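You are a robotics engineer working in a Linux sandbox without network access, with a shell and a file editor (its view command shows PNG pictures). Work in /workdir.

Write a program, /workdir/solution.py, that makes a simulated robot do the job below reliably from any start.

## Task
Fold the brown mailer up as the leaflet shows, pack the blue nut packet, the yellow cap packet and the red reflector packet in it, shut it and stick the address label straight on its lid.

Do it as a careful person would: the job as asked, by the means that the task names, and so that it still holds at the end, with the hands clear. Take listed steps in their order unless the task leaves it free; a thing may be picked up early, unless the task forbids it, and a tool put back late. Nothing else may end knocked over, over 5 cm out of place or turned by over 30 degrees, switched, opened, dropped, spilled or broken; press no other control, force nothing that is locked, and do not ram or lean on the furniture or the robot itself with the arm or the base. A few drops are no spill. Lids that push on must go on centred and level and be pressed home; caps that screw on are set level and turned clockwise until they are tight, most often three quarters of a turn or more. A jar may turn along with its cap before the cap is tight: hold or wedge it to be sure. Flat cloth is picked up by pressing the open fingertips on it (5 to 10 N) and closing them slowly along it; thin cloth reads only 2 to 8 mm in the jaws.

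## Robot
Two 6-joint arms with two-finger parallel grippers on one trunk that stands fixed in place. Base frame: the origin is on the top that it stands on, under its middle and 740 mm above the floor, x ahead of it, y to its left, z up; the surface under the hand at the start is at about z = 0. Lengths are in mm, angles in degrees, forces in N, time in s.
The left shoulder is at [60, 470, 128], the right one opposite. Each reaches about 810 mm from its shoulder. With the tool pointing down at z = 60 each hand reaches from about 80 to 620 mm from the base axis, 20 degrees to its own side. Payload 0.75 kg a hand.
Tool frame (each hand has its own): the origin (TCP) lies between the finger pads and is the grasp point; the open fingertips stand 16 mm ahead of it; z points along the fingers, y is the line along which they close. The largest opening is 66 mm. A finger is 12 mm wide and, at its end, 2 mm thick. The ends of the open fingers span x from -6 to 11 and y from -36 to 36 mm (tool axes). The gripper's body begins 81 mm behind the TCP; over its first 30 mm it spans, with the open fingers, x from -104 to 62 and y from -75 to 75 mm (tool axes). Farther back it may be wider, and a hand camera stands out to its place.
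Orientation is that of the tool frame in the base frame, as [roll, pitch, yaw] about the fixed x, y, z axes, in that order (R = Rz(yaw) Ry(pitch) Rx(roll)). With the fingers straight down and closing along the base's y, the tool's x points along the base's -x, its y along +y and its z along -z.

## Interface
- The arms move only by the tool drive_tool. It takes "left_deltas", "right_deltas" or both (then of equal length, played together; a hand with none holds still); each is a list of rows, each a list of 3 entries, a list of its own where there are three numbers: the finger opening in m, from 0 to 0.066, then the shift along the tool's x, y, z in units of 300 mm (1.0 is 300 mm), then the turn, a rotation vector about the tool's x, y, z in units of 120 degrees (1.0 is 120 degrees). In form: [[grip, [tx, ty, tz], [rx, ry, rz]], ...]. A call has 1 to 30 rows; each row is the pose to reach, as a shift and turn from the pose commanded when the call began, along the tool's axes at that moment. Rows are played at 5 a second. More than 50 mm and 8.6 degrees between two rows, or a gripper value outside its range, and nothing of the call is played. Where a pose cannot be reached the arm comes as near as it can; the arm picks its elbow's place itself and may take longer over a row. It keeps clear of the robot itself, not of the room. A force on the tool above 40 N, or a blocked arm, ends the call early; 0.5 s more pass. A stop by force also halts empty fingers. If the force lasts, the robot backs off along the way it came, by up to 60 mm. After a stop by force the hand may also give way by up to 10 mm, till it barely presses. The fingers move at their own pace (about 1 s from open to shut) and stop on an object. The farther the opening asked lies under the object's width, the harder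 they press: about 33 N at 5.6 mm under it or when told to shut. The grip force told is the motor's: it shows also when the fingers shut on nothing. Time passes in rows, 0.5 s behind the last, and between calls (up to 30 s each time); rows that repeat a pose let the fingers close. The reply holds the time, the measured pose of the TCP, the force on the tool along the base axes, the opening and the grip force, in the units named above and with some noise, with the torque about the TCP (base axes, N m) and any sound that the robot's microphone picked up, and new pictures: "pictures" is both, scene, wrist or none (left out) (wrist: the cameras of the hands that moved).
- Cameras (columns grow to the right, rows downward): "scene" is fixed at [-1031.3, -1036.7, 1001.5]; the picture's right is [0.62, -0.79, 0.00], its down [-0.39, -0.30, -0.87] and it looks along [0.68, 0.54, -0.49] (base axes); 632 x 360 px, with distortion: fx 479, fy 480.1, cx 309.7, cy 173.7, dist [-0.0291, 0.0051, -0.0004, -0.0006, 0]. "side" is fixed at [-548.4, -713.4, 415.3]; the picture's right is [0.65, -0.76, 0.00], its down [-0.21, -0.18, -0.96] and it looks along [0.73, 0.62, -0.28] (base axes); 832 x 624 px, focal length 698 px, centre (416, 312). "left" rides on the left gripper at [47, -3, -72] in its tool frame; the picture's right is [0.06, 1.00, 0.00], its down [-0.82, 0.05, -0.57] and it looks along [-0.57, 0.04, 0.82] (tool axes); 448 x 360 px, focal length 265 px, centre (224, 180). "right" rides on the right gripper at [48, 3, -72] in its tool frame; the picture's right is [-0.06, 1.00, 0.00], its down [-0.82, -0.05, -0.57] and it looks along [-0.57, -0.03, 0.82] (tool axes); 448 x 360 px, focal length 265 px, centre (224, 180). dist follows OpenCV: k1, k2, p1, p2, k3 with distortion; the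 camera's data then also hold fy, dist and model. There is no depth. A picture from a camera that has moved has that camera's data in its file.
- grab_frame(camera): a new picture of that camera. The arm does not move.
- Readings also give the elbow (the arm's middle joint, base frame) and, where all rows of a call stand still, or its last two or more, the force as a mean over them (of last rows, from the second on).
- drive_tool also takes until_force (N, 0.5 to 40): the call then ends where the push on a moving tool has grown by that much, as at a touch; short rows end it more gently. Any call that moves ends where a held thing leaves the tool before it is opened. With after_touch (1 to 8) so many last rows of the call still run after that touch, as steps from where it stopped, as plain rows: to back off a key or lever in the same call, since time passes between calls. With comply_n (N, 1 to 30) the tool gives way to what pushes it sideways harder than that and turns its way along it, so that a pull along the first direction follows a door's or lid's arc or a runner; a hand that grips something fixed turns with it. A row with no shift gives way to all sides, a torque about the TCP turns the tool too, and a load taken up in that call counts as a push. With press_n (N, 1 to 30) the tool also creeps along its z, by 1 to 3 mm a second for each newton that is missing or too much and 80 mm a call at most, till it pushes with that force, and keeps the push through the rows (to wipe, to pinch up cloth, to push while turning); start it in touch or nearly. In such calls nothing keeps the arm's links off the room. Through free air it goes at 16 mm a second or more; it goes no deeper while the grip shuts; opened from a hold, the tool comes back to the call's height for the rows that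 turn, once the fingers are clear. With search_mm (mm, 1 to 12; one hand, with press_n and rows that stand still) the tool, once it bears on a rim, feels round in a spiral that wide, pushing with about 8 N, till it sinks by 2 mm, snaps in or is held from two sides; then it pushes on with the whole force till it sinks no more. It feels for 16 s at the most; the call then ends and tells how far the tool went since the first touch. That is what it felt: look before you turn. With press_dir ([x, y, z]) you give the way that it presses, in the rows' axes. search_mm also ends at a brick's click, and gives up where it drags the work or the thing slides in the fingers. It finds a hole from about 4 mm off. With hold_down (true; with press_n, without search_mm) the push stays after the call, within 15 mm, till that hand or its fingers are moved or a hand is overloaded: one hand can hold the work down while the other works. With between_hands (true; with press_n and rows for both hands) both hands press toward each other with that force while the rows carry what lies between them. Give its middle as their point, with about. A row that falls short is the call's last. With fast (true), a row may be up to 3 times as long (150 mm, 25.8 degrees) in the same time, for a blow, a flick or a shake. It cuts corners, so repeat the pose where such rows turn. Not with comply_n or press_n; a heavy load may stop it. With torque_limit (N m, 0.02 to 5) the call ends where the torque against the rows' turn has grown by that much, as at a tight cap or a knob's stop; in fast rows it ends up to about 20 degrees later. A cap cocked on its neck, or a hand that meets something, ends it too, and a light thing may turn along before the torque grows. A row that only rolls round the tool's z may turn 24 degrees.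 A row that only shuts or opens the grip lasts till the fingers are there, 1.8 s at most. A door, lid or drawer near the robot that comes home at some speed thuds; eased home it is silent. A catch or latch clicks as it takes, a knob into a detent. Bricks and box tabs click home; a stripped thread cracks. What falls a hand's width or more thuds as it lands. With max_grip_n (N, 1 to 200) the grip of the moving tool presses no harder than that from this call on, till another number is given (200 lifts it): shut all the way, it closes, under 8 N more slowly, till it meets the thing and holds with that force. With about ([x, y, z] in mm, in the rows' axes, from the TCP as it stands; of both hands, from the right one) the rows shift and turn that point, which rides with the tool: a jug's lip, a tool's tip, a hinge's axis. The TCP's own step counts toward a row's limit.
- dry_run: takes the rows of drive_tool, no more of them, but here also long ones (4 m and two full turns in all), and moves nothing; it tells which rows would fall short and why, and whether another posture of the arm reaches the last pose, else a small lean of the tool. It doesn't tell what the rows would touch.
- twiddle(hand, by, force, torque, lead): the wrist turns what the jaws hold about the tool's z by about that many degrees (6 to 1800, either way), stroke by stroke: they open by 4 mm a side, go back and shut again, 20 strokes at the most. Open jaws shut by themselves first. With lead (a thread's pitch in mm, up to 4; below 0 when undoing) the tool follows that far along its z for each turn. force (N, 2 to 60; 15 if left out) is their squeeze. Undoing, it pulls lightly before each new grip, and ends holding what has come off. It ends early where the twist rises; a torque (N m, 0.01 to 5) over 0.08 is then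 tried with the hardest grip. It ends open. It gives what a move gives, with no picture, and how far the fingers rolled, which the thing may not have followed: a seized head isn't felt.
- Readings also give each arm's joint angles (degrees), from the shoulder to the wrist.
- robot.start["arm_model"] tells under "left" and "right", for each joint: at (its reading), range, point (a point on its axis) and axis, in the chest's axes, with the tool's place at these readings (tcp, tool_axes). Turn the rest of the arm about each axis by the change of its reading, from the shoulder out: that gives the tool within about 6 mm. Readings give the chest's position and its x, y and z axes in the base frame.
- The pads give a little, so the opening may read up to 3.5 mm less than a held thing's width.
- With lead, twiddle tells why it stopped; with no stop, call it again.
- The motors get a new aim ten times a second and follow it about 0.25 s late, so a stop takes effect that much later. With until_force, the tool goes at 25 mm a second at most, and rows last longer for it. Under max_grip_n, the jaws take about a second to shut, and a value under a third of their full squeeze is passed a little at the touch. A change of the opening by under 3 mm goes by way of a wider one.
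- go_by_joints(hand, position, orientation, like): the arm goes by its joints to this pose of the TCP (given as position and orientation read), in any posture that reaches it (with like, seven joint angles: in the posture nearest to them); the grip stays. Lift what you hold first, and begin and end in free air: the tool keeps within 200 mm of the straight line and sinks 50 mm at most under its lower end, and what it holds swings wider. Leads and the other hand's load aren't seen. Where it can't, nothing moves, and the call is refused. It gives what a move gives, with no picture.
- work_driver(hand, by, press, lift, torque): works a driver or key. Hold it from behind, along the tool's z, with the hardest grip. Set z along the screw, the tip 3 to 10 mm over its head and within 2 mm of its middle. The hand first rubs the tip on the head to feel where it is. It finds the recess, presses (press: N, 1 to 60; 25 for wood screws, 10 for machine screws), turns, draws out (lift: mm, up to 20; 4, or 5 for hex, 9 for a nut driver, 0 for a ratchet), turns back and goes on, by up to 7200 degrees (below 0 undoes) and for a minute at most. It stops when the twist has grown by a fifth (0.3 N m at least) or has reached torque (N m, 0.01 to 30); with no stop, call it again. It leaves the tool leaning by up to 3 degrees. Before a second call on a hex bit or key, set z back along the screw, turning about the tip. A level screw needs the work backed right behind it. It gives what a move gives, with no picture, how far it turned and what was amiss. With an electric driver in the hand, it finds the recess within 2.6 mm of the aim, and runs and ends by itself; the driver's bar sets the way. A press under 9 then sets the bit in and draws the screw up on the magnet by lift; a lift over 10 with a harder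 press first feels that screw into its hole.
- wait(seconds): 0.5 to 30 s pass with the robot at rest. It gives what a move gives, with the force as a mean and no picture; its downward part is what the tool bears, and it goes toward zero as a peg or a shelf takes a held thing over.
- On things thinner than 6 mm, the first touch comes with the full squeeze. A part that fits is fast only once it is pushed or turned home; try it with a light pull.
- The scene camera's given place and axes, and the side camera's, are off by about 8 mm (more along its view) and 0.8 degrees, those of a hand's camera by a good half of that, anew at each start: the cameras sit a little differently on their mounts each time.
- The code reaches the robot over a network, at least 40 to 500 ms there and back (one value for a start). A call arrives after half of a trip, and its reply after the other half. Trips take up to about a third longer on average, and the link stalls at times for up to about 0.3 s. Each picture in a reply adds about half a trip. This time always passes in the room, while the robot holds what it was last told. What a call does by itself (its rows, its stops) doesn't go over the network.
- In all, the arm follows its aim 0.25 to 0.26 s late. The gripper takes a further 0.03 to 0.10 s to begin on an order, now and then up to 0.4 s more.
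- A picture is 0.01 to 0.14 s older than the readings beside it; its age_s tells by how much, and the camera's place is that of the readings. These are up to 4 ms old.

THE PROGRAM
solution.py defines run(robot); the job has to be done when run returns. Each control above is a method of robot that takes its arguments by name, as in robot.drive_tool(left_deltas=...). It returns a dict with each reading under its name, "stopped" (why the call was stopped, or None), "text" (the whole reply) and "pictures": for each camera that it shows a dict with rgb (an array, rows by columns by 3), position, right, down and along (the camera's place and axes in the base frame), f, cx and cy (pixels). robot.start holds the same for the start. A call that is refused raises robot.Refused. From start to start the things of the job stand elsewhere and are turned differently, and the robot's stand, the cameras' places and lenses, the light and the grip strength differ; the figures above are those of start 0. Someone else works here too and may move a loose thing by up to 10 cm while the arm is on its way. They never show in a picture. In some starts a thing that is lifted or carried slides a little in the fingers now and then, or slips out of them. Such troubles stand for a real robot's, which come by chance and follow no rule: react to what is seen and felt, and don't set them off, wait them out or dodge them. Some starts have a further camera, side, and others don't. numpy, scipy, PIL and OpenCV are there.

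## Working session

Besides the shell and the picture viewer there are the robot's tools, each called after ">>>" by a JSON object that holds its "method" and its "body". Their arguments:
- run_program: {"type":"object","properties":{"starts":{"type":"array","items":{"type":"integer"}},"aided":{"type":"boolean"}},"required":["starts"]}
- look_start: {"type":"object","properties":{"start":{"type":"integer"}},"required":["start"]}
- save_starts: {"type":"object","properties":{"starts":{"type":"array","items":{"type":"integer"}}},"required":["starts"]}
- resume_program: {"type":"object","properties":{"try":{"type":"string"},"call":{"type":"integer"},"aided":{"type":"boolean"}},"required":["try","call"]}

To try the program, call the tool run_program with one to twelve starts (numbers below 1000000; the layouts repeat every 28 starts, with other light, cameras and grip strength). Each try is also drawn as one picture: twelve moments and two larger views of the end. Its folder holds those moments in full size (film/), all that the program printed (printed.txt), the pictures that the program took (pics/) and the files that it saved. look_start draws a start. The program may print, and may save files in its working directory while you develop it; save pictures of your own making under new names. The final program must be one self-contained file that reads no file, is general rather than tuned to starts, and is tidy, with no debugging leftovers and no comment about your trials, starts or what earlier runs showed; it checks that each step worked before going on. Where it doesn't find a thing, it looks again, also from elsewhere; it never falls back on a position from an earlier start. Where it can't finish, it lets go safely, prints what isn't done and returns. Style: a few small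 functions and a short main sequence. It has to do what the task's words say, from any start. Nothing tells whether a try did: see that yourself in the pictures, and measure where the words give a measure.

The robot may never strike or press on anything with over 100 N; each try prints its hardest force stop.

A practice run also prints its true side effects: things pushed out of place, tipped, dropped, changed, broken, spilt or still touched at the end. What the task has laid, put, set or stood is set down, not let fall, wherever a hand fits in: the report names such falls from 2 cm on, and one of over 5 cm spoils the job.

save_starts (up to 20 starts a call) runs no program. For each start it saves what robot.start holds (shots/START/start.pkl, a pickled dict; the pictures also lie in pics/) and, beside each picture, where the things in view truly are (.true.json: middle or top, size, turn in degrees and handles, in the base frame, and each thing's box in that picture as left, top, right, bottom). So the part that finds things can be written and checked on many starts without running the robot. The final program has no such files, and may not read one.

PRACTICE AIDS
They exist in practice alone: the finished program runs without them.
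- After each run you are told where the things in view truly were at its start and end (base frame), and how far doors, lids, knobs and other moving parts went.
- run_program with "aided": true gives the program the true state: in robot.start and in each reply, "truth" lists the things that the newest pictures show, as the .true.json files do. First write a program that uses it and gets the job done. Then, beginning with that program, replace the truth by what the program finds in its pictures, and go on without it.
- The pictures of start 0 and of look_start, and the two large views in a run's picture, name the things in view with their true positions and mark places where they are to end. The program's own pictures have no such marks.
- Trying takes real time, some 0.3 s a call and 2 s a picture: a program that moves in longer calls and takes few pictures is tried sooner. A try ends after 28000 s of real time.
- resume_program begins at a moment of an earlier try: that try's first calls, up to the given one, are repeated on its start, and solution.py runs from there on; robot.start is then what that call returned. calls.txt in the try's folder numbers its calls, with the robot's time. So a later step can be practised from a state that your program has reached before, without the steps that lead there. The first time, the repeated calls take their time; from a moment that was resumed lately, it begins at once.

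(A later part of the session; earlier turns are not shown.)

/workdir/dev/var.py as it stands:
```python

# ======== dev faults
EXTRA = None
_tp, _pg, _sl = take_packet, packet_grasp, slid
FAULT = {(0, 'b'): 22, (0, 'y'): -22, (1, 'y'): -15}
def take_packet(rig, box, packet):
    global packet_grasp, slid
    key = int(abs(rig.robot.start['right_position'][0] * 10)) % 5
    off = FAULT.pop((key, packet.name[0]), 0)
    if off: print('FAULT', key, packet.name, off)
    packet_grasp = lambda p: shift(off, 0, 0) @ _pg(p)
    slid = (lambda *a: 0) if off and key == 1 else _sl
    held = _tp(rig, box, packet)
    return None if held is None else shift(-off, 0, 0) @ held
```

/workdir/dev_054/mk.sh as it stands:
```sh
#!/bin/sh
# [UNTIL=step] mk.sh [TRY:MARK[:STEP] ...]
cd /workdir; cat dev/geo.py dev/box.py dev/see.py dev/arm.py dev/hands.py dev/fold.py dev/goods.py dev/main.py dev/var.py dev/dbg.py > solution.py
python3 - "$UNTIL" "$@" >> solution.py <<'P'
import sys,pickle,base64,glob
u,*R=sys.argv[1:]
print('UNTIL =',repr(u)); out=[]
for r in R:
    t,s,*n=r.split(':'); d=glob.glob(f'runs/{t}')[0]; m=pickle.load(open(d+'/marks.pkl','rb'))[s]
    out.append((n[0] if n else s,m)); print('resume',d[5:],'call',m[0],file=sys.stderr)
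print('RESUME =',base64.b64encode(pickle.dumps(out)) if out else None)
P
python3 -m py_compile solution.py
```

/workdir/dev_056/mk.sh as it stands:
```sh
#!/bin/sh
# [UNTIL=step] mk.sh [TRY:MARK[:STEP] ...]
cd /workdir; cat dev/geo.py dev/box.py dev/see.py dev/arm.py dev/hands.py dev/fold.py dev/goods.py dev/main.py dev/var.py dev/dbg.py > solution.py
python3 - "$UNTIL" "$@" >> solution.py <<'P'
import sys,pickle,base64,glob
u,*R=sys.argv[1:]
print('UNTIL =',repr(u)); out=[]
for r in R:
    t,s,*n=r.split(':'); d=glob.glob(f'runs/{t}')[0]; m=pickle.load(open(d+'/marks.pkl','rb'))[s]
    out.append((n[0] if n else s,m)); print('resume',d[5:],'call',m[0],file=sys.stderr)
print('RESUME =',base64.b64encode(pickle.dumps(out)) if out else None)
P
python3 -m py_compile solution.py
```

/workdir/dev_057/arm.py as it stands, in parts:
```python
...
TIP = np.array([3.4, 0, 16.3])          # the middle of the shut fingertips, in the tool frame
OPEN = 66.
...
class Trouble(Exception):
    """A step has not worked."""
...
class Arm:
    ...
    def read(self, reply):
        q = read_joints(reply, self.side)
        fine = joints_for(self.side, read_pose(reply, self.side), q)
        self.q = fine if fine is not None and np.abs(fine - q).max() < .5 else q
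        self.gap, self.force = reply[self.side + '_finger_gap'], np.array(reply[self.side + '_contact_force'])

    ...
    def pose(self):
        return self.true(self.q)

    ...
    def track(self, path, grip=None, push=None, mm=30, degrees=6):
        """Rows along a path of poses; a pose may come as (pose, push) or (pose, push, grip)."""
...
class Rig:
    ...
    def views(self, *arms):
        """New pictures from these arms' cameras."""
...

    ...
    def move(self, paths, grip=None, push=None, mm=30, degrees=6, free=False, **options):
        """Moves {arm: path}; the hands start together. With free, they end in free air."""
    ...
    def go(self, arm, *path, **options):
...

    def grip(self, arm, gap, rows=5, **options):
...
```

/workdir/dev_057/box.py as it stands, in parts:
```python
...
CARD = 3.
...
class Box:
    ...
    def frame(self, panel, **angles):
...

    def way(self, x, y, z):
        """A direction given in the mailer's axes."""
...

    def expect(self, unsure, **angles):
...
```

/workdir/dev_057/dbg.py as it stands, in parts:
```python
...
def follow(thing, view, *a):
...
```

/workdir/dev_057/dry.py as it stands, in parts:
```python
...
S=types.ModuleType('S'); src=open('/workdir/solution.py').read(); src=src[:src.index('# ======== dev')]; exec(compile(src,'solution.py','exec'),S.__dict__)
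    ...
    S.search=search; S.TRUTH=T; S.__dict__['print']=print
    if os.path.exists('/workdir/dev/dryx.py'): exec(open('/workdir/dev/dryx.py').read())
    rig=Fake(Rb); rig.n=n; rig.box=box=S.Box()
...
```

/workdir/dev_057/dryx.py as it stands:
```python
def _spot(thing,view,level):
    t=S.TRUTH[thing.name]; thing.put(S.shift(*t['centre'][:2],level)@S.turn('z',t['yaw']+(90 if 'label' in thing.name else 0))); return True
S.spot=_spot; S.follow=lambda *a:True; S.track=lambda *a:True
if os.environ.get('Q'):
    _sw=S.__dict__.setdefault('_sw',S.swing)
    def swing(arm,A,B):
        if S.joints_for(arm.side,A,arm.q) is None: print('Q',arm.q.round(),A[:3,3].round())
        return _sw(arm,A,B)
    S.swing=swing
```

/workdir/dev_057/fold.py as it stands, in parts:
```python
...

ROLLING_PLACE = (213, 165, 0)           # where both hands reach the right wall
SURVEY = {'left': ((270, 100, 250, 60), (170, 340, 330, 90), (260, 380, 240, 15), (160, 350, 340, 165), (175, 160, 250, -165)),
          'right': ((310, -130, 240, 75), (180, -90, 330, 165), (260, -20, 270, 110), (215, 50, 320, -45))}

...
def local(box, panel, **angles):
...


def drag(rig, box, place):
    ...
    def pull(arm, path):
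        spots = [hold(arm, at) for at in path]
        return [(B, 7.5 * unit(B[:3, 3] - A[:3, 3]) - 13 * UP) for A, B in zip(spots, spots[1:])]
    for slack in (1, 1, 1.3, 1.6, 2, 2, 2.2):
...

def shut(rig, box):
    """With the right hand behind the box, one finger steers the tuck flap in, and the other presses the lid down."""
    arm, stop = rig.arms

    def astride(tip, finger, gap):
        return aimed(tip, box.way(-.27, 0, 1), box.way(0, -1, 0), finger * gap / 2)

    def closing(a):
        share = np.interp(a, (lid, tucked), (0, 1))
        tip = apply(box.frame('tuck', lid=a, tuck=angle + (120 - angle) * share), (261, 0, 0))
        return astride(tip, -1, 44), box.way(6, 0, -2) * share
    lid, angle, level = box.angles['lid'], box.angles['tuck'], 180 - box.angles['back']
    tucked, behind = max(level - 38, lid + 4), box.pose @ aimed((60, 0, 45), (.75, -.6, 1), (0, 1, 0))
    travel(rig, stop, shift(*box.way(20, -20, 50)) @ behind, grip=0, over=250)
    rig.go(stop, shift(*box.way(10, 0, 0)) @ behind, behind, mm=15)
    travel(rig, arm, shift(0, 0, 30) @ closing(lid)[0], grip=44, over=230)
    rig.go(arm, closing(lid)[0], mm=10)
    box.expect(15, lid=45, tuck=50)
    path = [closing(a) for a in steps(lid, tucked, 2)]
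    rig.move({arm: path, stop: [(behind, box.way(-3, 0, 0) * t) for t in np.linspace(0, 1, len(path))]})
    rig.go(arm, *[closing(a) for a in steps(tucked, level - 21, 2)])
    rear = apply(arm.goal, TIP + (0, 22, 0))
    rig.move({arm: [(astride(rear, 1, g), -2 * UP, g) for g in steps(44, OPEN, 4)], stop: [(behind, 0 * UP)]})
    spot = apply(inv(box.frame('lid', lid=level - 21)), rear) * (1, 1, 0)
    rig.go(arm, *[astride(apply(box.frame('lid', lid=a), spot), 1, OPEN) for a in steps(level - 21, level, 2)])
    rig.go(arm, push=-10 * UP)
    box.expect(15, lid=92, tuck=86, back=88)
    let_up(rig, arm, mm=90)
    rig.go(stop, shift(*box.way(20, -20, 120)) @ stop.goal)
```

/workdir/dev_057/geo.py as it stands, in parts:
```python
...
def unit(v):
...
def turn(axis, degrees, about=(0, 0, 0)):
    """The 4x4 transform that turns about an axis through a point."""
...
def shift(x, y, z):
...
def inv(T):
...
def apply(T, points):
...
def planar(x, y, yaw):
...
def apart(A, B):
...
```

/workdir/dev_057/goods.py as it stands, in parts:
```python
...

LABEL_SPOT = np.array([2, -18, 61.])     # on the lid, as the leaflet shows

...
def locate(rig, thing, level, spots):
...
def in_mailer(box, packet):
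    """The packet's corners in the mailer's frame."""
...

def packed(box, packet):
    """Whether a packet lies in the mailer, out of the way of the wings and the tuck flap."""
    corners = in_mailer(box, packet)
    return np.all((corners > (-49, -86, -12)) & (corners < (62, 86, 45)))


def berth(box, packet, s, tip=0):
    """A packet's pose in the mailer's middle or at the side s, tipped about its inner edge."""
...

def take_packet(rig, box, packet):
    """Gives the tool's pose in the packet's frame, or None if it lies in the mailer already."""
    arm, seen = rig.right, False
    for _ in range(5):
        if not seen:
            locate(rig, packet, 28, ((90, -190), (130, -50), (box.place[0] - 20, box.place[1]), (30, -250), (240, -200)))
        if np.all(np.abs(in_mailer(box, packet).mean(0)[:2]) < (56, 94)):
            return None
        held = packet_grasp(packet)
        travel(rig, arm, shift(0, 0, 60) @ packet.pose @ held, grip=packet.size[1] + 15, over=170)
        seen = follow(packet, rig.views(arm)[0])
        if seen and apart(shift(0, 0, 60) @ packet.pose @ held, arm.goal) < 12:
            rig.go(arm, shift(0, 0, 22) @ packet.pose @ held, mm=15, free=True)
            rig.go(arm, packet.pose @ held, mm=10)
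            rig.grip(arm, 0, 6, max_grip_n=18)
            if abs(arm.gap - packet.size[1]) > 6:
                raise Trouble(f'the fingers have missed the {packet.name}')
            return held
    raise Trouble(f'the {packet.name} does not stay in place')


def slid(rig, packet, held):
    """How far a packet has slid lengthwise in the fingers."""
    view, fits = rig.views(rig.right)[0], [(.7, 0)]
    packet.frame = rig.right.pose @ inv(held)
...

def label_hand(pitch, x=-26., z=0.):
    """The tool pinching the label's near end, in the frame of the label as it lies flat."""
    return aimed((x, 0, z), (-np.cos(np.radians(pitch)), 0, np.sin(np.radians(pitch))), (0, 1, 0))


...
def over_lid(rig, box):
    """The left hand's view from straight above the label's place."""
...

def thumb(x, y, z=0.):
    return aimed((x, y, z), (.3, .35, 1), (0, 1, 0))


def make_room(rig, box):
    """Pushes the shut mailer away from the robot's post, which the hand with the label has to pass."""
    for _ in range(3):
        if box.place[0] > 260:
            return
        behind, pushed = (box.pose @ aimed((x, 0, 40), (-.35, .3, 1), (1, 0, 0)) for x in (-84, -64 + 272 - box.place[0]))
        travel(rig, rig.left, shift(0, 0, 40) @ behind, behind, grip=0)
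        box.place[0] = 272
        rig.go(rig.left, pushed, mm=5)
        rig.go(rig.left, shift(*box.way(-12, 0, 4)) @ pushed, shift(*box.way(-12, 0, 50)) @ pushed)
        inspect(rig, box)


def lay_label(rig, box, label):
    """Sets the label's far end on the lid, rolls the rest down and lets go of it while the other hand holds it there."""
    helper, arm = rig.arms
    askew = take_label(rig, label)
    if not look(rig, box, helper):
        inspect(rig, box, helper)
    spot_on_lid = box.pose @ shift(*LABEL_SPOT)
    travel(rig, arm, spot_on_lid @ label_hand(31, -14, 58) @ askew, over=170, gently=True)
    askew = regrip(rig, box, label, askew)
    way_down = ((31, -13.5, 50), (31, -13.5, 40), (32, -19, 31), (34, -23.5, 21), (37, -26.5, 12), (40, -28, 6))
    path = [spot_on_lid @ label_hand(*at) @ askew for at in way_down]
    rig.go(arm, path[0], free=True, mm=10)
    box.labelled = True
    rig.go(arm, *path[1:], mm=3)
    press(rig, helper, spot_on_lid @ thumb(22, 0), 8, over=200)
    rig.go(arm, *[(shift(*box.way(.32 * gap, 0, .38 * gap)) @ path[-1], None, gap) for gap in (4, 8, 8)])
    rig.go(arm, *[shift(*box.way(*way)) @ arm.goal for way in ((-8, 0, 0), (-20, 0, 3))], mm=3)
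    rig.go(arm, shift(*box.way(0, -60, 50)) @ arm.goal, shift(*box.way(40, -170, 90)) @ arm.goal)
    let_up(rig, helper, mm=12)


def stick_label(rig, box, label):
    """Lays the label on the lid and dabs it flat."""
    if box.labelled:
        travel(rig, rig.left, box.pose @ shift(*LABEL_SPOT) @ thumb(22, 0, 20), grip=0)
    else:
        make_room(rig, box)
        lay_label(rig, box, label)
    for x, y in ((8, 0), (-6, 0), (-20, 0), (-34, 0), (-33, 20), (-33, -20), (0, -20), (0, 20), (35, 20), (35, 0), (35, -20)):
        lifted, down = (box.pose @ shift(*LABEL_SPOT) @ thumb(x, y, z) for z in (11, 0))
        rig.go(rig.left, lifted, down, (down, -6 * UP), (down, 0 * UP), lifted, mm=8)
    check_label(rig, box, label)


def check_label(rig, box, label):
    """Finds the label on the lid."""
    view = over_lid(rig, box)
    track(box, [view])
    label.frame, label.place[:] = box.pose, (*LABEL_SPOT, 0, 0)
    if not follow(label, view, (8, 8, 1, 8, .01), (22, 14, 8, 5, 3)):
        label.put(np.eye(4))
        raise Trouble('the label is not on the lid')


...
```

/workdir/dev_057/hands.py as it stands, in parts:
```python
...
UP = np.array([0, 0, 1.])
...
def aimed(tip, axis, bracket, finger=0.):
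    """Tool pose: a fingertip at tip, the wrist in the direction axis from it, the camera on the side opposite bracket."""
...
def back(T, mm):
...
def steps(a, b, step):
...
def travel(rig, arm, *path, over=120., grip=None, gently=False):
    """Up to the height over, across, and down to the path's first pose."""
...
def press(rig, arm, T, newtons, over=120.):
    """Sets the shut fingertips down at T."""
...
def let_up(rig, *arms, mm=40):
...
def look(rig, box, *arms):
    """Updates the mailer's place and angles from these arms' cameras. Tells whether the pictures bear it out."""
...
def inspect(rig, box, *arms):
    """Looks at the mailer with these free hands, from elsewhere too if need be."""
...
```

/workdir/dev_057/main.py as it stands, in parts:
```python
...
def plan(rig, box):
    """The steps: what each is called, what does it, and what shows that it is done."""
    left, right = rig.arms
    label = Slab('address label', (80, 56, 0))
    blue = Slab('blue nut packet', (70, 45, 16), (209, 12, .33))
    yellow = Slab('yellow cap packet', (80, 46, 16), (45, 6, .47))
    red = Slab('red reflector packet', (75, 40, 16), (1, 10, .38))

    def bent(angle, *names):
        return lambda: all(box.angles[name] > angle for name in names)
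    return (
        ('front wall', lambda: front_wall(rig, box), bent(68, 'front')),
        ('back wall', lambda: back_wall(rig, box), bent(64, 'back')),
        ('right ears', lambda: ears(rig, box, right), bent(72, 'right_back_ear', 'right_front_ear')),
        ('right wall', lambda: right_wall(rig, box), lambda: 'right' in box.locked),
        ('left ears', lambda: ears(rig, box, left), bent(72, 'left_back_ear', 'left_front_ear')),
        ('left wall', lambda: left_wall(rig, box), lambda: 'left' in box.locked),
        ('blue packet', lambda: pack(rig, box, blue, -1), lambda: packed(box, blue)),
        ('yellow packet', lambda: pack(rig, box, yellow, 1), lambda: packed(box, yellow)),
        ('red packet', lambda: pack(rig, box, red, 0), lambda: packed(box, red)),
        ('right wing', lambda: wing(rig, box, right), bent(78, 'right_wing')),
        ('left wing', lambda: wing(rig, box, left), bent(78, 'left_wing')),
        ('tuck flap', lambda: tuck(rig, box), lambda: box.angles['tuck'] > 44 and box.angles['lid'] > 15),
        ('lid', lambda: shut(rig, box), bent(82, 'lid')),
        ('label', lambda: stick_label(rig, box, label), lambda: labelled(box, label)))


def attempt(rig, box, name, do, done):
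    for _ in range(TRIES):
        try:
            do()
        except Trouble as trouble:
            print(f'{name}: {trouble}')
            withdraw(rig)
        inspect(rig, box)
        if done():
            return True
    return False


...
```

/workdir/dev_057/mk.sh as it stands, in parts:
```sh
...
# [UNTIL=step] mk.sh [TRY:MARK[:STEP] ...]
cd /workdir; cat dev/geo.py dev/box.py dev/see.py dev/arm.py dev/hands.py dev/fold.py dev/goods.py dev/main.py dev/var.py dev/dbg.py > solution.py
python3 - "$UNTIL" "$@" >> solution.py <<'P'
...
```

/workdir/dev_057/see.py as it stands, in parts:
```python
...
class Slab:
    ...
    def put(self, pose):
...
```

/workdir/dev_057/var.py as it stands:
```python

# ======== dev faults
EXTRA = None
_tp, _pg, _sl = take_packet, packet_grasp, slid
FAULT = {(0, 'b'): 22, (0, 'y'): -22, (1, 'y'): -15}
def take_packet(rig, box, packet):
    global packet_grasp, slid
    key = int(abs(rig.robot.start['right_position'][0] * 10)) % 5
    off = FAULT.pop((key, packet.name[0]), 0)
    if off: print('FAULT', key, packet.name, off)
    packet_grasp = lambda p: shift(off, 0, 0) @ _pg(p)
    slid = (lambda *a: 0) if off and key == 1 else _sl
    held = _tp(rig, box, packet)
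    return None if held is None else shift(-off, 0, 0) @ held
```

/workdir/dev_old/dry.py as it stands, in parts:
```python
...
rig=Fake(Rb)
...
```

```bash
cd /workdir && python3 - <<'P'
p='dev/goods.py'; s=open(p).read()
a=s.index('def packed('); b=s.index('def label_hand(')
s=s[:a]+'''def berth(box, packet, s, tip=0, nose=0):
    """A packet's pose in the mailer's middle or at the side s, tipped about its inner edge and about its front edge."""
    length, width, height = packet.size
    return (box.pose @ shift(3, s * (76 - width), CARD + .5) @ turn('x', tip * s) @ shift(0, s * width / 2, height)
            @ turn('z', 180) @ turn('y', nose, (length / 2, 0, -height)))


def packed(box, packet, s):
    """Whether a packet lies at its berth, out of the way of the wings and the tuck flap."""
    corners, aside = in_mailer(box, packet), apply(inv(berth(box, packet, s)), packet.pose[:3, 3])[1]
    return abs(aside) < 16 and np.all((corners > (-50.5, -87, -12)) & (corners < (64, 87, 45)))


def way_in(box, pose, s):
    """The poses that lead past the open lid to a pose in the mailer, at its side s."""
    return [shift(*box.way(x, y * s, z)) @ pose for x, y, z in ((-25, -8, 92), (-5, -6, 70), (0, 0, 12), (0, 0, 0))]


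def find_inside(rig, box, packet, s):
    locate(rig, packet, 19, [box.place[:2] + (-20, y) for y in (30 * s, 60 * s + 20, -40)])


def squeeze_packet(rig, packet):
    rig.grip(rig.right, 0, 6, max_grip_n=18)
    if abs(rig.right.gap - packet.size[1]) > 6:
        raise Trouble(f'the fingers have missed the {packet.name}')


def retake(rig, box, packet):
    """Lifts a packet that lies amiss in the mailer. Gives the tool's pose in the packet's frame."""
    side, askew = in_mailer(box, packet).mean(0)[1] / 55, (packet.place[3] - box.place[2] + 90) % 180 - 90
    if abs(askew) > 40:
        raise Trouble(f'the {packet.name} lies across the mailer')
    packet.place[3] = box.place[2] + 180 + askew
    held = aimed((3, 0, -9), (.2, .18 * side, 1), (1, 0, 0))
    path = way_in(box, packet.pose @ held, side)
    travel(rig, rig.right, path[0], grip=packet.size[1] + 11, over=170)
    rig.go(rig.right, *path[1:], mm=10)
    squeeze_packet(rig, packet)
    rig.go(rig.right, *path[2::-1], mm=15)
    return held


def take_packet(rig, box, packet, s):
    """Lifts a packet. Gives the tool's pose in the packet's frame, or None if it is packed already."""
    arm, seen = rig.right, False
    for _ in range(5):
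        if not seen:
            locate(rig, packet, 28, ((90, -190), (130, -50), (box.place[0] - 20, box.place[1]), (30, -250), (240, -200)))
        if np.all(np.abs(in_mailer(box, packet).mean(0)[:2]) < (56, 94)):
            find_inside(rig, box, packet, s)
            return None if packed(box, packet, s) else retake(rig, box, packet)
        packet.place[3] = (packet.place[3] + 60) % 180 - 60
        aside = packet.pose[:2, 1] @ (-.09, -.11)          # the hand leans away from the robot's post and from the label
        held = aimed((3, 0, -9), (.2, aside, 1), (1, 0, 0))
        travel(rig, arm, shift(0, 0, 60) @ packet.pose @ held, grip=packet.size[1] + 15, over=170)
        seen = follow(packet, rig.views(arm)[0])
        if seen and apart(shift(0, 0, 60) @ packet.pose @ held, arm.goal) < 12:
            rig.go(arm, shift(0, 0, 22) @ packet.pose @ held, mm=15, free=True)
            rig.go(arm, packet.pose @ held, mm=10)
            squeeze_packet(rig, packet)
            rig.go(arm, shift(0, 0, 30) @ arm.goal, mm=15)
            return held
    raise Trouble(f'the {packet.name} does not stay in place')


def slid(rig, packet, held):
    """How far a packet has slid lengthwise in the fingers."""
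    view, fits = rig.views(rig.right)[0], [(.7, 0)]
    packet.frame = rig.right.pose @ inv(held)
    for guess in range(-32, 33, 8):
        packet.place[:] = guess, 0, 0, 0, 0
        fits.append((follow(packet, view, (10, 2, 2, 4, 2)), packet.place[0]))
    return np.clip(max(fits)[1], -20, 35)


def lay(rig, box, packet, s, held):
    """Sets a packet down, tipped so that the fingers clear the wall and the camera the lid. Tells whether it is seen there."""
    arm, tip = rig.right, 15 + 35 * s * held[1, 2]
    travel(rig, arm, way_in(box, berth(box, packet, s, tip) @ held, s)[0], over=130, gently=True)
    if not look(rig, box, rig.left):
        inspect(rig, box, rig.left)
    off = slid(rig, packet, held)
    path = way_in(box, berth(box, packet, s, tip, .45 * max(off - 6, 0)) @ shift(-off, 0, 0) @ held, s)
    rig.go(arm, *path[:3], free=True, mm=20)
    rig.go(arm, path[3], mm=4)
    rig.go(arm, *[arm.goal] * 4, back(arm.goal, 20), *path[1::-1], grip=packet.size[1] + 7, max_grip_n=200)
    packet.put(berth(box, packet, s))
    return follow(packet, rig.views(arm)[0])


def pack(rig, box, packet, s):
    """Puts a packet in the mailer's middle or at the side s."""
    held = take_packet(rig, box, packet, s)
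    if held is not None and not lay(rig, box, packet, s, held):
        packet.put(np.eye(4))
        find_inside(rig, box, packet, s)


'''+s[b:]
a=s.index('def thumb('); b=s.index('def lay_label(')
s=s[:a]+s[b:]
s=s.replace("""    else:
        make_room(rig, box)
        lay_label""","""    else:
        lay_label""")
s=s.replace("""mm=8)
    check_label(rig, box, label)""","""mm=8)
    box.expect(15, lid=92, tuck=86)
    check_label(rig, box, label)""")
s=s.replace("""    view = over_lid(rig, box)
    track(box, [view])
""","""    view = over_lid(rig, box)
    track(box, [view])
    box.unsure['lid'] = 15
""")
s=s.replace("""    box.expect(15, lid=92, tuck=86)
    check_label""","""    box.expect(3, lid=92, tuck=86)
    check_label""")
open(p,'w').write(s)

p='dev/fold.py'; s=open(p).read()
a=s.index('def shut(')
s=s[:a]+'''def tuck_in(rig, box):
    """With the right hand behind the box, one finger steers the tuck flap in, and the other presses the lid down."""
    arm, stop = rig.arms

    def astride(tip, finger, gap):
        return aimed(tip, box.way(-.27, 0, 1), box.way(0, -1, 0), finger * gap / 2)

    def closing(a):
        share = np.interp(a, (lid, tucked), (0, 1))
        tip = apply(box.frame('tuck', lid=a, tuck=angle + (120 - angle) * share), (261, 0, 0))
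        return astride(tip, -1, 44), box.way(np.interp(a, (lid, tucked, inside), (0, 5, 2)), 0, -2 * share)
    lid, angle, level = box.angles['lid'], box.angles['tuck'], 180 - box.angles['back']
    tucked, inside = max(level - 38, lid + 3), max(level - 21, lid + 6)
    behind = box.pose @ aimed((60, 0, 45), (.75, -.6, 1), (0, 1, 0))
    travel(rig, stop, shift(*box.way(20, -20, 50)) @ behind, grip=0, over=250)
    rig.go(stop, shift(*box.way(10, 0, 0)) @ behind, behind, mm=15)
    travel(rig, arm, shift(0, 0, 30) @ closing(lid)[0], grip=44, over=230)
    rig.go(arm, closing(lid)[0], mm=10)
    box.expect(15, lid=45, tuck=50)
    path = [closing(a) for a in steps(lid, tucked, 2)]
    rig.move({arm: path, stop: [(behind, box.way(-3, 0, 0) * t) for t in np.linspace(0, 1, len(path))]})
    rig.go(arm, *[closing(a) for a in steps(tucked, inside, 2)])
    rear = apply(arm.goal, TIP + (0, 22, 0))
    rig.move({arm: [(astride(rear, 1, g), -2 * UP, g) for g in steps(44, OPEN, 4)], stop: [(behind, 0 * UP)]})
    rig.go(arm, *[astride(apply(box.frame('lid', lid=a), (185, 0, 0)), 1, OPEN) for a in steps(level - 16, level, 2)], mm=5)
    rig.go(arm, push=-10 * UP)
    box.expect(15, lid=92, tuck=86, back=88)
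    let_up(rig, arm, mm=90)
    rig.go(stop, shift(*box.way(20, -20, 120)) @ stop.goal)


def make_room(rig, box):
    """Pushes the mailer away from the robot's post, which the hand with the label has to pass; a finger each side of the notch."""
    behind, pushed = (box.pose @ aimed((x, 0, 36), (-.35, .2, 1), (1, 0, 0)) for x in (-84, -64 + 272 - box.place[0]))
    travel(rig, rig.left, shift(0, 0, 45) @ behind, behind, grip=OPEN)
    box.place[0] = 272
    rig.go(rig.left, pushed, mm=5)
    rig.go(rig.left, shift(*box.way(-12, 0, 4)) @ pushed, shift(*box.way(-12, 0, 55)) @ pushed)
    box.unsure['lid'] = 15


def thumb(x, y, z=0.):
    """The left hand with its shut fingertips on the lid, in the mailer's frame."""
    return aimed((x, y, LID_LEVEL + z), (.3, .35, 1), (0, 1, 0))


def press_lid(rig, box):
    """Presses the lid home, its tuck flap being in the box."""
    def at(angle, off=0):
        x, y, z = apply(local(box, 'lid', lid=angle), (200, 0, -off))
        return box.pose @ thumb(x, y, z - LID_LEVEL)
    travel(rig, rig.left, at(box.angles['lid'], 25), grip=0, over=160)
    rig.go(rig.left, *[at(a) for a in steps(box.angles['lid'], 180 - box.angles['back'], 3)], mm=6)
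    rig.go(rig.left, push=-9 * UP)
    box.expect(15, lid=92, tuck=86)
    let_up(rig, rig.left)


def shut(rig, box):
    def tucked():
        inspect(rig, box)
        return box.angles['lid'] > 64
    if box.angles['lid'] < 64:
        tuck_in(rig, box)
    for _ in range(3):
        if not tucked():
            raise Trouble('the lid has sprung open')
        if box.place[0] > 256:
            return press_lid(rig, box)
        make_room(rig, box)
    raise Trouble('the mailer would not slide')
'''
s=s.replace("""        return [(B, 7.5 * unit(B[:3, 3] - A[:3, 3]) - 13 * UP) for A, B in zip(spots, spots[1:])]""",
"""        return [(B, 7.5 * unit(B[:3, 3] - A[:3, 3]) + arm.aim.push / 2 - 8 * UP) for A, B in zip(spots, spots[1:])]""")
s=s.replace("""ROLLING_PLACE = (213, 165, 0)           # where both hands reach the right wall
""","""ROLLING_PLACE = (213, 165, 0)           # where both hands reach the right wall
LID_LEVEL = 61.
""")
open(p,'w').write(s)

p='dev/goods.py'; s=open(p).read()
s=s.replace("LABEL_SPOT = np.array([2, -18, 61.])     # on the lid, as the leaflet shows","LABEL_SPOT = np.array([2, -18, LID_LEVEL])      # as the leaflet shows")
s=s.replace("spot_on_lid @ thumb(22, 0)","on_label(box, 22, 0)")
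s=s.replace("box.pose @ shift(*LABEL_SPOT) @ thumb(22, 0, 20)","on_label(box, 22, 0, 20)")
s=s.replace("(box.pose @ shift(*LABEL_SPOT) @ thumb(x, y, z) for z in (11, 0))","on_label(box, x, y, 11), on_label(box, x, y)")
s=s.replace('''def lay_label(''','''def on_label(box, x, y, z=0.):
    return box.pose @ thumb(LABEL_SPOT[0] + x, LABEL_SPOT[1] + y, z)


def lay_label(''')
open(p,'w').write(s)
p='dev/main.py'; s=open(p).read()
s=s.replace("packed(box, blue)","packed(box, blue, -1)").replace("packed(box, yellow)","packed(box, yellow, 1)").replace("packed(box, red)","packed(box, red, 0)").replace("bent(82, 'lid')","bent(84, 'lid')")
open(p,'w').write(s)
P
sed -n '/^def label_hand/,$p' dev/goods.py
```

```text
def label_hand(pitch, x=-26., z=0.):
    """The tool pinching the label's near end, in the frame of the label as it lies flat."""
    return aimed((x, 0, z), (-np.cos(np.radians(pitch)), 0, np.sin(np.radians(pitch))), (0, 1, 0))


def take_label(rig, label):
    """Pinches the end that stands out from the feeder, and peels the label off. Gives the hand's turn away from the post."""
    arm = rig.right
    locate(rig, label, 87, ((220, -200), (180, -130), (250, -270)))
    if not follow(label, peer(rig, arm, label.place[:3].copy(), 170), (8, 8, 3, 8, .01)):
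        raise Trouble('the label is not clearly seen')
    label.place[3] = (label.place[3] + 90) % 180 - 90
    askew = turn('y', np.interp(label.place[1], (-190, -150), (0, -12)), TIP)
    grasp = label.pose @ label_hand(20) @ askew
    travel(rig, arm, back(grasp, 45), grip=30, over=190)
    rig.go(arm, back(grasp, 32), free=True)
    rig.go(arm, grasp, mm=10)
    rig.grip(arm, 0, 5)
    rig.go(arm, *[label.pose @ label_hand(20, x - 26, z) @ askew for x, z in ((1, 8), (4, 20), (9, 35), (12, 60))], mm=4)
    rig.go(arm, label.pose @ label_hand(31, 50, 80) @ askew, mm=15)
    return askew


def over_lid(rig, box):
    """The left hand's view from straight above the label's place."""
    eye, target = apply(box.pose, [(35, 66, 278), LABEL_SPOT + (10, 0, 0)])
    travel(rig, rig.left, looking(rig.left, eye, target, -80), grip=OPEN, over=200)
    return rig.views(rig.left)[0]


def regrip(rig, box, label, askew):
    """The tool's turn and shift on the label, as the other hand's camera sees them."""
    hinge = label_hand(-6, 0)
    label.frame, label.place[:] = rig.right.pose @ inv(hinge @ askew), (26, 0, 0, 0, 0)
    if not follow(label, over_lid(rig, box), (5, 5, 1, 8, 3), (22, 14, 8, 5, 3)):
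        raise Trouble('the label is not in the fingers')
    x, y, _, yaw, _ = label.place
    return inv(hinge) @ inv(planar(x, y, yaw) @ shift(-26, 0, 0)) @ hinge @ askew


def on_label(box, x, y, z=0.):
    return box.pose @ thumb(LABEL_SPOT[0] + x, LABEL_SPOT[1] + y, z)


def lay_label(rig, box, label):
    """Sets the label's far end on the lid, rolls the rest down and lets go of it while the other hand holds it there."""
    helper, arm = rig.arms
    askew = take_label(rig, label)
    if not look(rig, box, helper):
        inspect(rig, box, helper)
    spot_on_lid = box.pose @ shift(*LABEL_SPOT)
    travel(rig, arm, spot_on_lid @ label_hand(31, -14, 58) @ askew, over=170, gently=True)
    askew = regrip(rig, box, label, askew)
    way_down = ((31, -13.5, 50), (31, -13.5, 40), (32, -19, 31), (34, -23.5, 21), (37, -26.5, 12), (40, -28, 6))
    path = [spot_on_lid @ label_hand(*at) @ askew for at in way_down]
    rig.go(arm, path[0], free=True, mm=10)
    box.labelled = True
    rig.go(arm, *path[1:], mm=3)
    press(rig, helper, on_label(box, 22, 0), 8, over=200)
    rig.go(arm, *[(shift(*box.way(.32 * gap, 0, .38 * gap)) @ path[-1], None, gap) for gap in (4, 8, 8)])
    rig.go(arm, *[shift(*box.way(*way)) @ arm.goal for way in ((-8, 0, 0), (-20, 0, 3))], mm=3)
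    rig.go(arm, shift(*box.way(0, -60, 50)) @ arm.goal, shift(*box.way(40, -170, 90)) @ arm.goal)
    let_up(rig, helper, mm=12)


def stick_label(rig, box, label):
    """Lays the label on the lid and dabs it flat."""
    if box.labelled:
        travel(rig, rig.left, on_label(box, 22, 0, 20), grip=0)
    else:
        lay_label(rig, box, label)
    for x, y in ((8, 0), (-6, 0), (-20, 0), (-34, 0), (-33, 20), (-33, -20), (0, -20), (0, 20), (35, 20), (35, 0), (35, -20)):
        lifted, down = on_label(box, x, y, 11), on_label(box, x, y)
        rig.go(rig.left, lifted, down, (down, -6 * UP), (down, 0 * UP), lifted, mm=8)
    box.expect(3, lid=92, tuck=86)
    check_label(rig, box, label)


def check_label(rig, box, label):
    """Finds the label on the lid."""
    view = over_lid(rig, box)
    track(box, [view])
    box.unsure['lid'] = 15
    label.frame, label.place[:] = box.pose, (*LABEL_SPOT, 0, 0)
    if not follow(label, view, (8, 8, 1, 8, .01), (22, 14, 8, 5, 3)):
        label.put(np.eye(4))
        raise Trouble('the label is not on the lid')


def labelled(box, label):
    """Whether the label lies straight at its place on the shut lid."""
    off = apply(inv(box.pose), label.pose[:3, 3]) - LABEL_SPOT
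    askew = (np.degrees(np.arctan2(label.pose[1, 0], label.pose[0, 0])) - box.place[2] + 90) % 180 - 90
    return box.labelled and np.abs(off).max() < 15 and abs(askew) < 5 and box.angles['lid'] > 82
```

```bash
cd /workdir && python3 - <<'P'
p='dev/goods.py'; s=open(p).read()
s=s.replace("""    held = take_packet(rig, box, packet, s)
    if held is not None and not lay(rig, box, packet, s, held):
        packet.put(np.eye(4))
        find_inside(rig, box, packet, s)
""","""    held = take_packet(rig, box, packet, s)
    if held is None:
        return
    source = packet.pose @ held
    try:
        seen = lay(rig, box, packet, s, held)
    except Trouble as trouble:
        if not isinstance(trouble, Stopped):
            travel(rig, rig.right, shift(0, 0, 40) @ source, source, gently=True)
        packet.put(np.eye(4))
        raise
    if not seen:
        packet.put(np.eye(4))
        find_inside(rig, box, packet, s)
""")
s=s.replace("""    hinge = label_hand(-6, 0)
    label.frame, label.place[:] = rig.right.pose @ inv(hinge @ askew), (26, 0, 0, 0, 0)
    if not follow(label, over_lid(rig, box), (5, 5, 1, 8, 3), (22, 14, 8, 5, 3)):
        raise Trouble('the label is not in the fingers')
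    x, y, _, yaw, _ = label.place
    return inv(hinge) @ inv(planar(x, y, yaw) @ shift(-26, 0, 0)) @ hinge @ askew
""","""    hinge, view = label_hand(-6, 0), over_lid(rig, box)
    label.frame = rig.right.pose @ inv(hinge @ askew)
    for label.place[:] in ((26, 0, 0, 0, 0), (36, 0, 0, 0, 0), (26, 12, 0, 0, 0), (26, -12, 0, 0, 0), (16, 0, 0, 0, 0)):
        if follow(label, view, (5, 5, 1, 8, 3), (22, 14, 8, 5, 3)):
            x, y, _, yaw, _ = label.place
            return inv(hinge) @ inv(planar(x, y, yaw) @ shift(-26, 0, 0)) @ hinge @ askew
    raise Trouble('the label is not in the fingers')
""")
open(p,'w').write(s)
P
echo "EXTRA = None" > dev/var.py; sh dev/mk.sh
cat >> dev/dryx.py <<'P'
S.slid=lambda *a:float(os.environ.get('SLID',0))
if os.environ.get('RETAKE'):
    _pk=S.__dict__.setdefault('_pk',S.pack)
    def pack(rig,box,p,s):
        _pk(rig,box,p,s); p.put(S.shift(*box.way(-14,0,0))@S.berth(box,p,s)); S.lay(rig,box,p,s,S.retake(rig,box,p))
    S.pack=pack
P
(SLID=32 python3 dev/dry.py 0,17 shut pack stick_label drag | grep -v "[lr]own=-[0-9@]*$" | cut -c1-220 > /tmp/a.txt &  RETAKE=1 python3 dev/dry.py 5 retake | cut -c1-220 > /tmp/b.txt; wait); cat /tmp/a.txt; echo; cat /tmp/b.txt
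```

```text
lay:1562<pack:1574 R:f+/right_inner=5@0 R:f-/left_inner=4@0
take_label:1602<lay_label:1633<stick_label:1656 R:f+/feeder=9@0 R:f-/feeder=9@0
take_label:1603<lay_label:1633<stick_label:1656 R:f-/feeder=9@0 R:f+/feeder=10@0
calls 376 sim s 843 pics 92

5 TROUBLE the fingers have missed the blue nut packet ['<lambda>:1717', 'pack:14', 'retake:1514', 'squeeze_packet:1501']
retake:1513 R:f+/right_top=-7@5 R:f+/right_inner=-8@5 R:f+/right_front_ear=-4@5 R:f+/right_outer=-2@5 R:f-/front=1@5 R:f+/front=4@5 R:f-/base=1@5
calls 233 sim s 501 pics 50
```

```bash
cd /workdir && python3 - <<'P'
p='dev/goods.py'; s=open(p).read()
a=s.index('def find_inside('); b=s.index('def slid(')
s=s[:a]+'''def take_packet(rig, box, packet):
    """Gives the tool's pose in the packet's frame, or None if it lies in the mailer already."""
    arm, seen = rig.right, False
    for _ in range(5):
        if not seen:
            locate(rig, packet, 28, ((90, -190), (130, -50), (box.place[0] - 20, box.place[1]), (30, -250), (240, -200)))
        if np.all(np.abs(in_mailer(box, packet).mean(0)[:2]) < (56, 94)):
            return None
        packet.place[3] = (packet.place[3] + 60) % 180 - 60
        aside = packet.pose[:2, 1] @ (-.09, -.11)          # the hand leans away from the robot's post and from the label
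        held = aimed((3, 0, -9), (.2, aside, 1), (1, 0, 0))
        travel(rig, arm, shift(0, 0, 60) @ packet.pose @ held, grip=packet.size[1] + 15, over=170)
        seen = follow(packet, rig.views(arm)[0])
        if seen and apart(shift(0, 0, 60) @ packet.pose @ held, arm.goal) < 12:
            rig.go(arm, shift(0, 0, 22) @ packet.pose @ held, mm=15, free=True)
            rig.go(arm, packet.pose @ held, mm=10)
            rig.grip(arm, 0, 6, max_grip_n=18)
            if abs(arm.gap - packet.size[1]) > 6:
                raise Trouble(f'the fingers have missed the {packet.name}')
            return held
    raise Trouble(f'the {packet.name} does not stay in place')


'''+s[b:]
a=s.index('def lay('); b=s.index('def label_hand(')
s=s[:a]+'''def carry(rig, box, packet, held, pose):
    """Takes a packet to a pose over the mailer and looks at that again; if this fails, it takes the packet back."""
    arm, source = rig.right, packet.pose @ held
    try:
        rig.go(arm, shift(0, 0, 30) @ source, mm=15)
        travel(rig, arm, pose, over=130, gently=True)
        if not look(rig, box, rig.left):
            inspect(rig, box, rig.left)
    except Trouble as trouble:
        if not isinstance(trouble, Slipped):
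            travel(rig, arm, shift(0, 0, 40) @ source, source, gently=True)
        raise


def lay(rig, box, packet, s, held):
    """Sets a packet down, tipped so that the fingers clear the wall and the camera the lid. Tells whether it is seen there."""
    arm, tip = rig.right, 15 + 35 * s * held[1, 2]
    carry(rig, box, packet, held, way_in(box, berth(box, packet, s, tip) @ held, s)[0])
    off = slid(rig, packet, held)
    path = way_in(box, berth(box, packet, s, tip, .45 * max(off - 6, 0)) @ shift(-off, 0, 0) @ held, s)
    rig.go(arm, *path[:3], free=True, mm=20)
    rig.go(arm, path[3], mm=4)
    rig.go(arm, *[arm.goal] * 4, back(arm.goal, 20), *path[1::-1], grip=packet.size[1] + 7, max_grip_n=200)
    packet.put(berth(box, packet, s))
    return follow(packet, rig.views(arm)[0])


def nudge(rig, box, packet, s):
    """Draws a packet that lies amiss to its berth, under the fingertips, while the other hand holds the mailer down."""
    (holder, arm), (here, there) = rig.arms, (apply(inv(box.pose), T[:3, 3]) for T in (packet.pose, berth(box, packet, s)))

    def on_top(x, y, _):
        return box.pose @ aimed((x, y, here[2]), (np.interp(x, (-25, 5), (0, -.2)), -y / 250, 1), (-1, 0, 0))
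    press(rig, holder, box.pose @ aimed((-30, 94.6, 62), (0, .9, 1), (0, -1, 0)), 12, over=170)
    travel(rig, arm, *way_in(box, on_top(*here), here[1] / 55)[:2], grip=0, over=170)
    press(rig, arm, on_top(*here), 6, over=0)
    rig.go(arm, (arm.goal, arm.aim.push + box.way(*4 * unit((there - here) * (1, 1, 0)))), on_top(*there), mm=4)
    rig.go(arm, (arm.goal, 0 * UP), *way_in(box, arm.goal, s)[2::-1])
    let_up(rig, holder)


def pack(rig, box, packet, s):
    """Puts a packet in the mailer's middle or at the side s."""
    def find_inside():
        locate(rig, packet, 19, [box.place[:2] + (-20, y) for y in (30 * s, 60 * s + 20, -40)])
    held = take_packet(rig, box, packet)
    if held is None or not lay(rig, box, packet, s, held):
        find_inside()
    inspect(rig, box)
    if not packed(box, packet, s):
        nudge(rig, box, packet, s)
        inspect(rig, box)
        find_inside()


'''+s[b:]
open(p,'w').write(s)
p='dev/main.py'; s=open(p).read()
print(s[s.index('def attempt'):s.index('def run')])
P
python3 - <<'P'
p='/workdir/dev/dryx.py'; s=open(p).read()
s=s[:s.index("if os.environ.get('RETAKE')")]+'''if os.environ.get('RETAKE'):
    _pk=S.__dict__.setdefault('_pk',S.pack)
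    def pack(rig,box,p,s):
        _pk(rig,box,p,s); p.put(S.shift(*box.way(-14,0,0))@S.berth(box,p,s)); S.nudge(rig,box,p,s); S.inspect(rig,box)
    S.pack=pack
'''
open(p,'w').write(s)
P
sh dev/mk.sh;  RETAKE=1 python3 dev/dry.py 5 nudge | cut -c1-220
```

```text
def attempt(rig, box, name, do, done):
    for _ in range(TRIES):
        try:
            do()
        except Trouble as trouble:
            print(f'{name}: {trouble}')
            withdraw(rig)
        inspect(rig, box)
        if done():
            return True
    return False



let_up:860<nudge:1565 L:f+/left_front_ear=4@5 L:f+/left_outer=-1@5 L:f+/left_top=0@5 L:f+/left_inner=2@5 L:f-/left_front_ear=3@5 L:f-/left_outer=-1@5 L:f-/left_top=-1@5 L:f-/left_inner=2@5 LR:bracket/rail=-8@5
travel:839<nudge:1561 LR:bracket/f-=13@5 LR:bracket/rail=-9@5 LR:bracket/motor=17@5
travel:839<press:853<nudge:1562 LR:bracket/rail=-9@5 LR:bracket/motor=17@5
press:854<nudge:1562 LR:f+/rail=12@5 LR:f-/rail=10@5
press:855<nudge:1562 LR:f+/rail=9@5 LR:f-/rail=7@5
nudge:1563 LR:f+/rail=7@5 LR:f-/rail=6@5
nudge:1564 LR:f+/rail=7@5 LR:f-/rail=6@5 LR:bracket/rail=-8@5 LR:bracket/motor=17@5
calls 421 sim s 918 pics 104
```

```bash
cd /workdir && sed -i 's/aimed((-30, 94.6, 62), (0, .9, 1), (0, -1, 0)), 12, over=170)/aimed((-30, 92, 65), (0, 1.35, 1), (0, -1, 0)), 12, over=170)/' dev/goods.py && sh dev/mk.sh;  RETAKE=1 python3 dev/dry.py 5,17 nudge | cut -c1-220
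cat > dev/var.py <<'P'

# ======== dev faults
EXTRA = None
_lay, _sl, _be = lay, slid, berth
FAULT = {(0, 'b'): -22, (1, 'y'): -17, (2, 'r'): -20}
def lay(rig, box, packet, s, held):
    global berth
    key = int(abs(rig.robot.start['right_position'][0] * 10)) % 5
    off = FAULT.pop((key, packet.name[0]), 0)
    if off: print('FAULT', key, packet.name, off)
    berth = lambda *a: shift(*box.way(off, 0, 0)) @ _be(*a)
    try: return _lay(rig, box, packet, s, held)
    finally: berth = _be
P
sh dev/mk.sh
```

```text
let_up:860<nudge:1565 L:f+/left_outer=1@5 L:f+/left_top=-1@5 L:f+/left_inner=2@5 L:f-/left_front_ear=5@5 L:f-/left_outer=1@5 L:f-/left_top=-1@5 L:f-/left_inner=2@5 LR:bracket/rail=10@5
travel:839<nudge:1561 LR:bracket/rail=10@5
travel:839<press:853<nudge:1562 LR:bracket/rail=12@5
press:854<nudge:1562 LR:f+/rail=18@5 LR:f+/f-=17@5 LR:f-/rail=16@5 LR:f-/f-=17@5
press:855<nudge:1562 LR:f+/rail=14@5 LR:f+/f-=16@5 LR:f-/rail=13@5 LR:f-/f-=16@5
nudge:1563 LR:f+/rail=14@5 LR:f+/f-=15@5 LR:f-/rail=11@5 LR:f-/f-=15@5
nudge:1564 LR:f+/rail=14@5 LR:f+/f-=15@5 LR:f-/rail=12@5 LR:f-/f-=15@5 LR:bracket/rail=10@5
calls 421 sim s 922 pics 104
```

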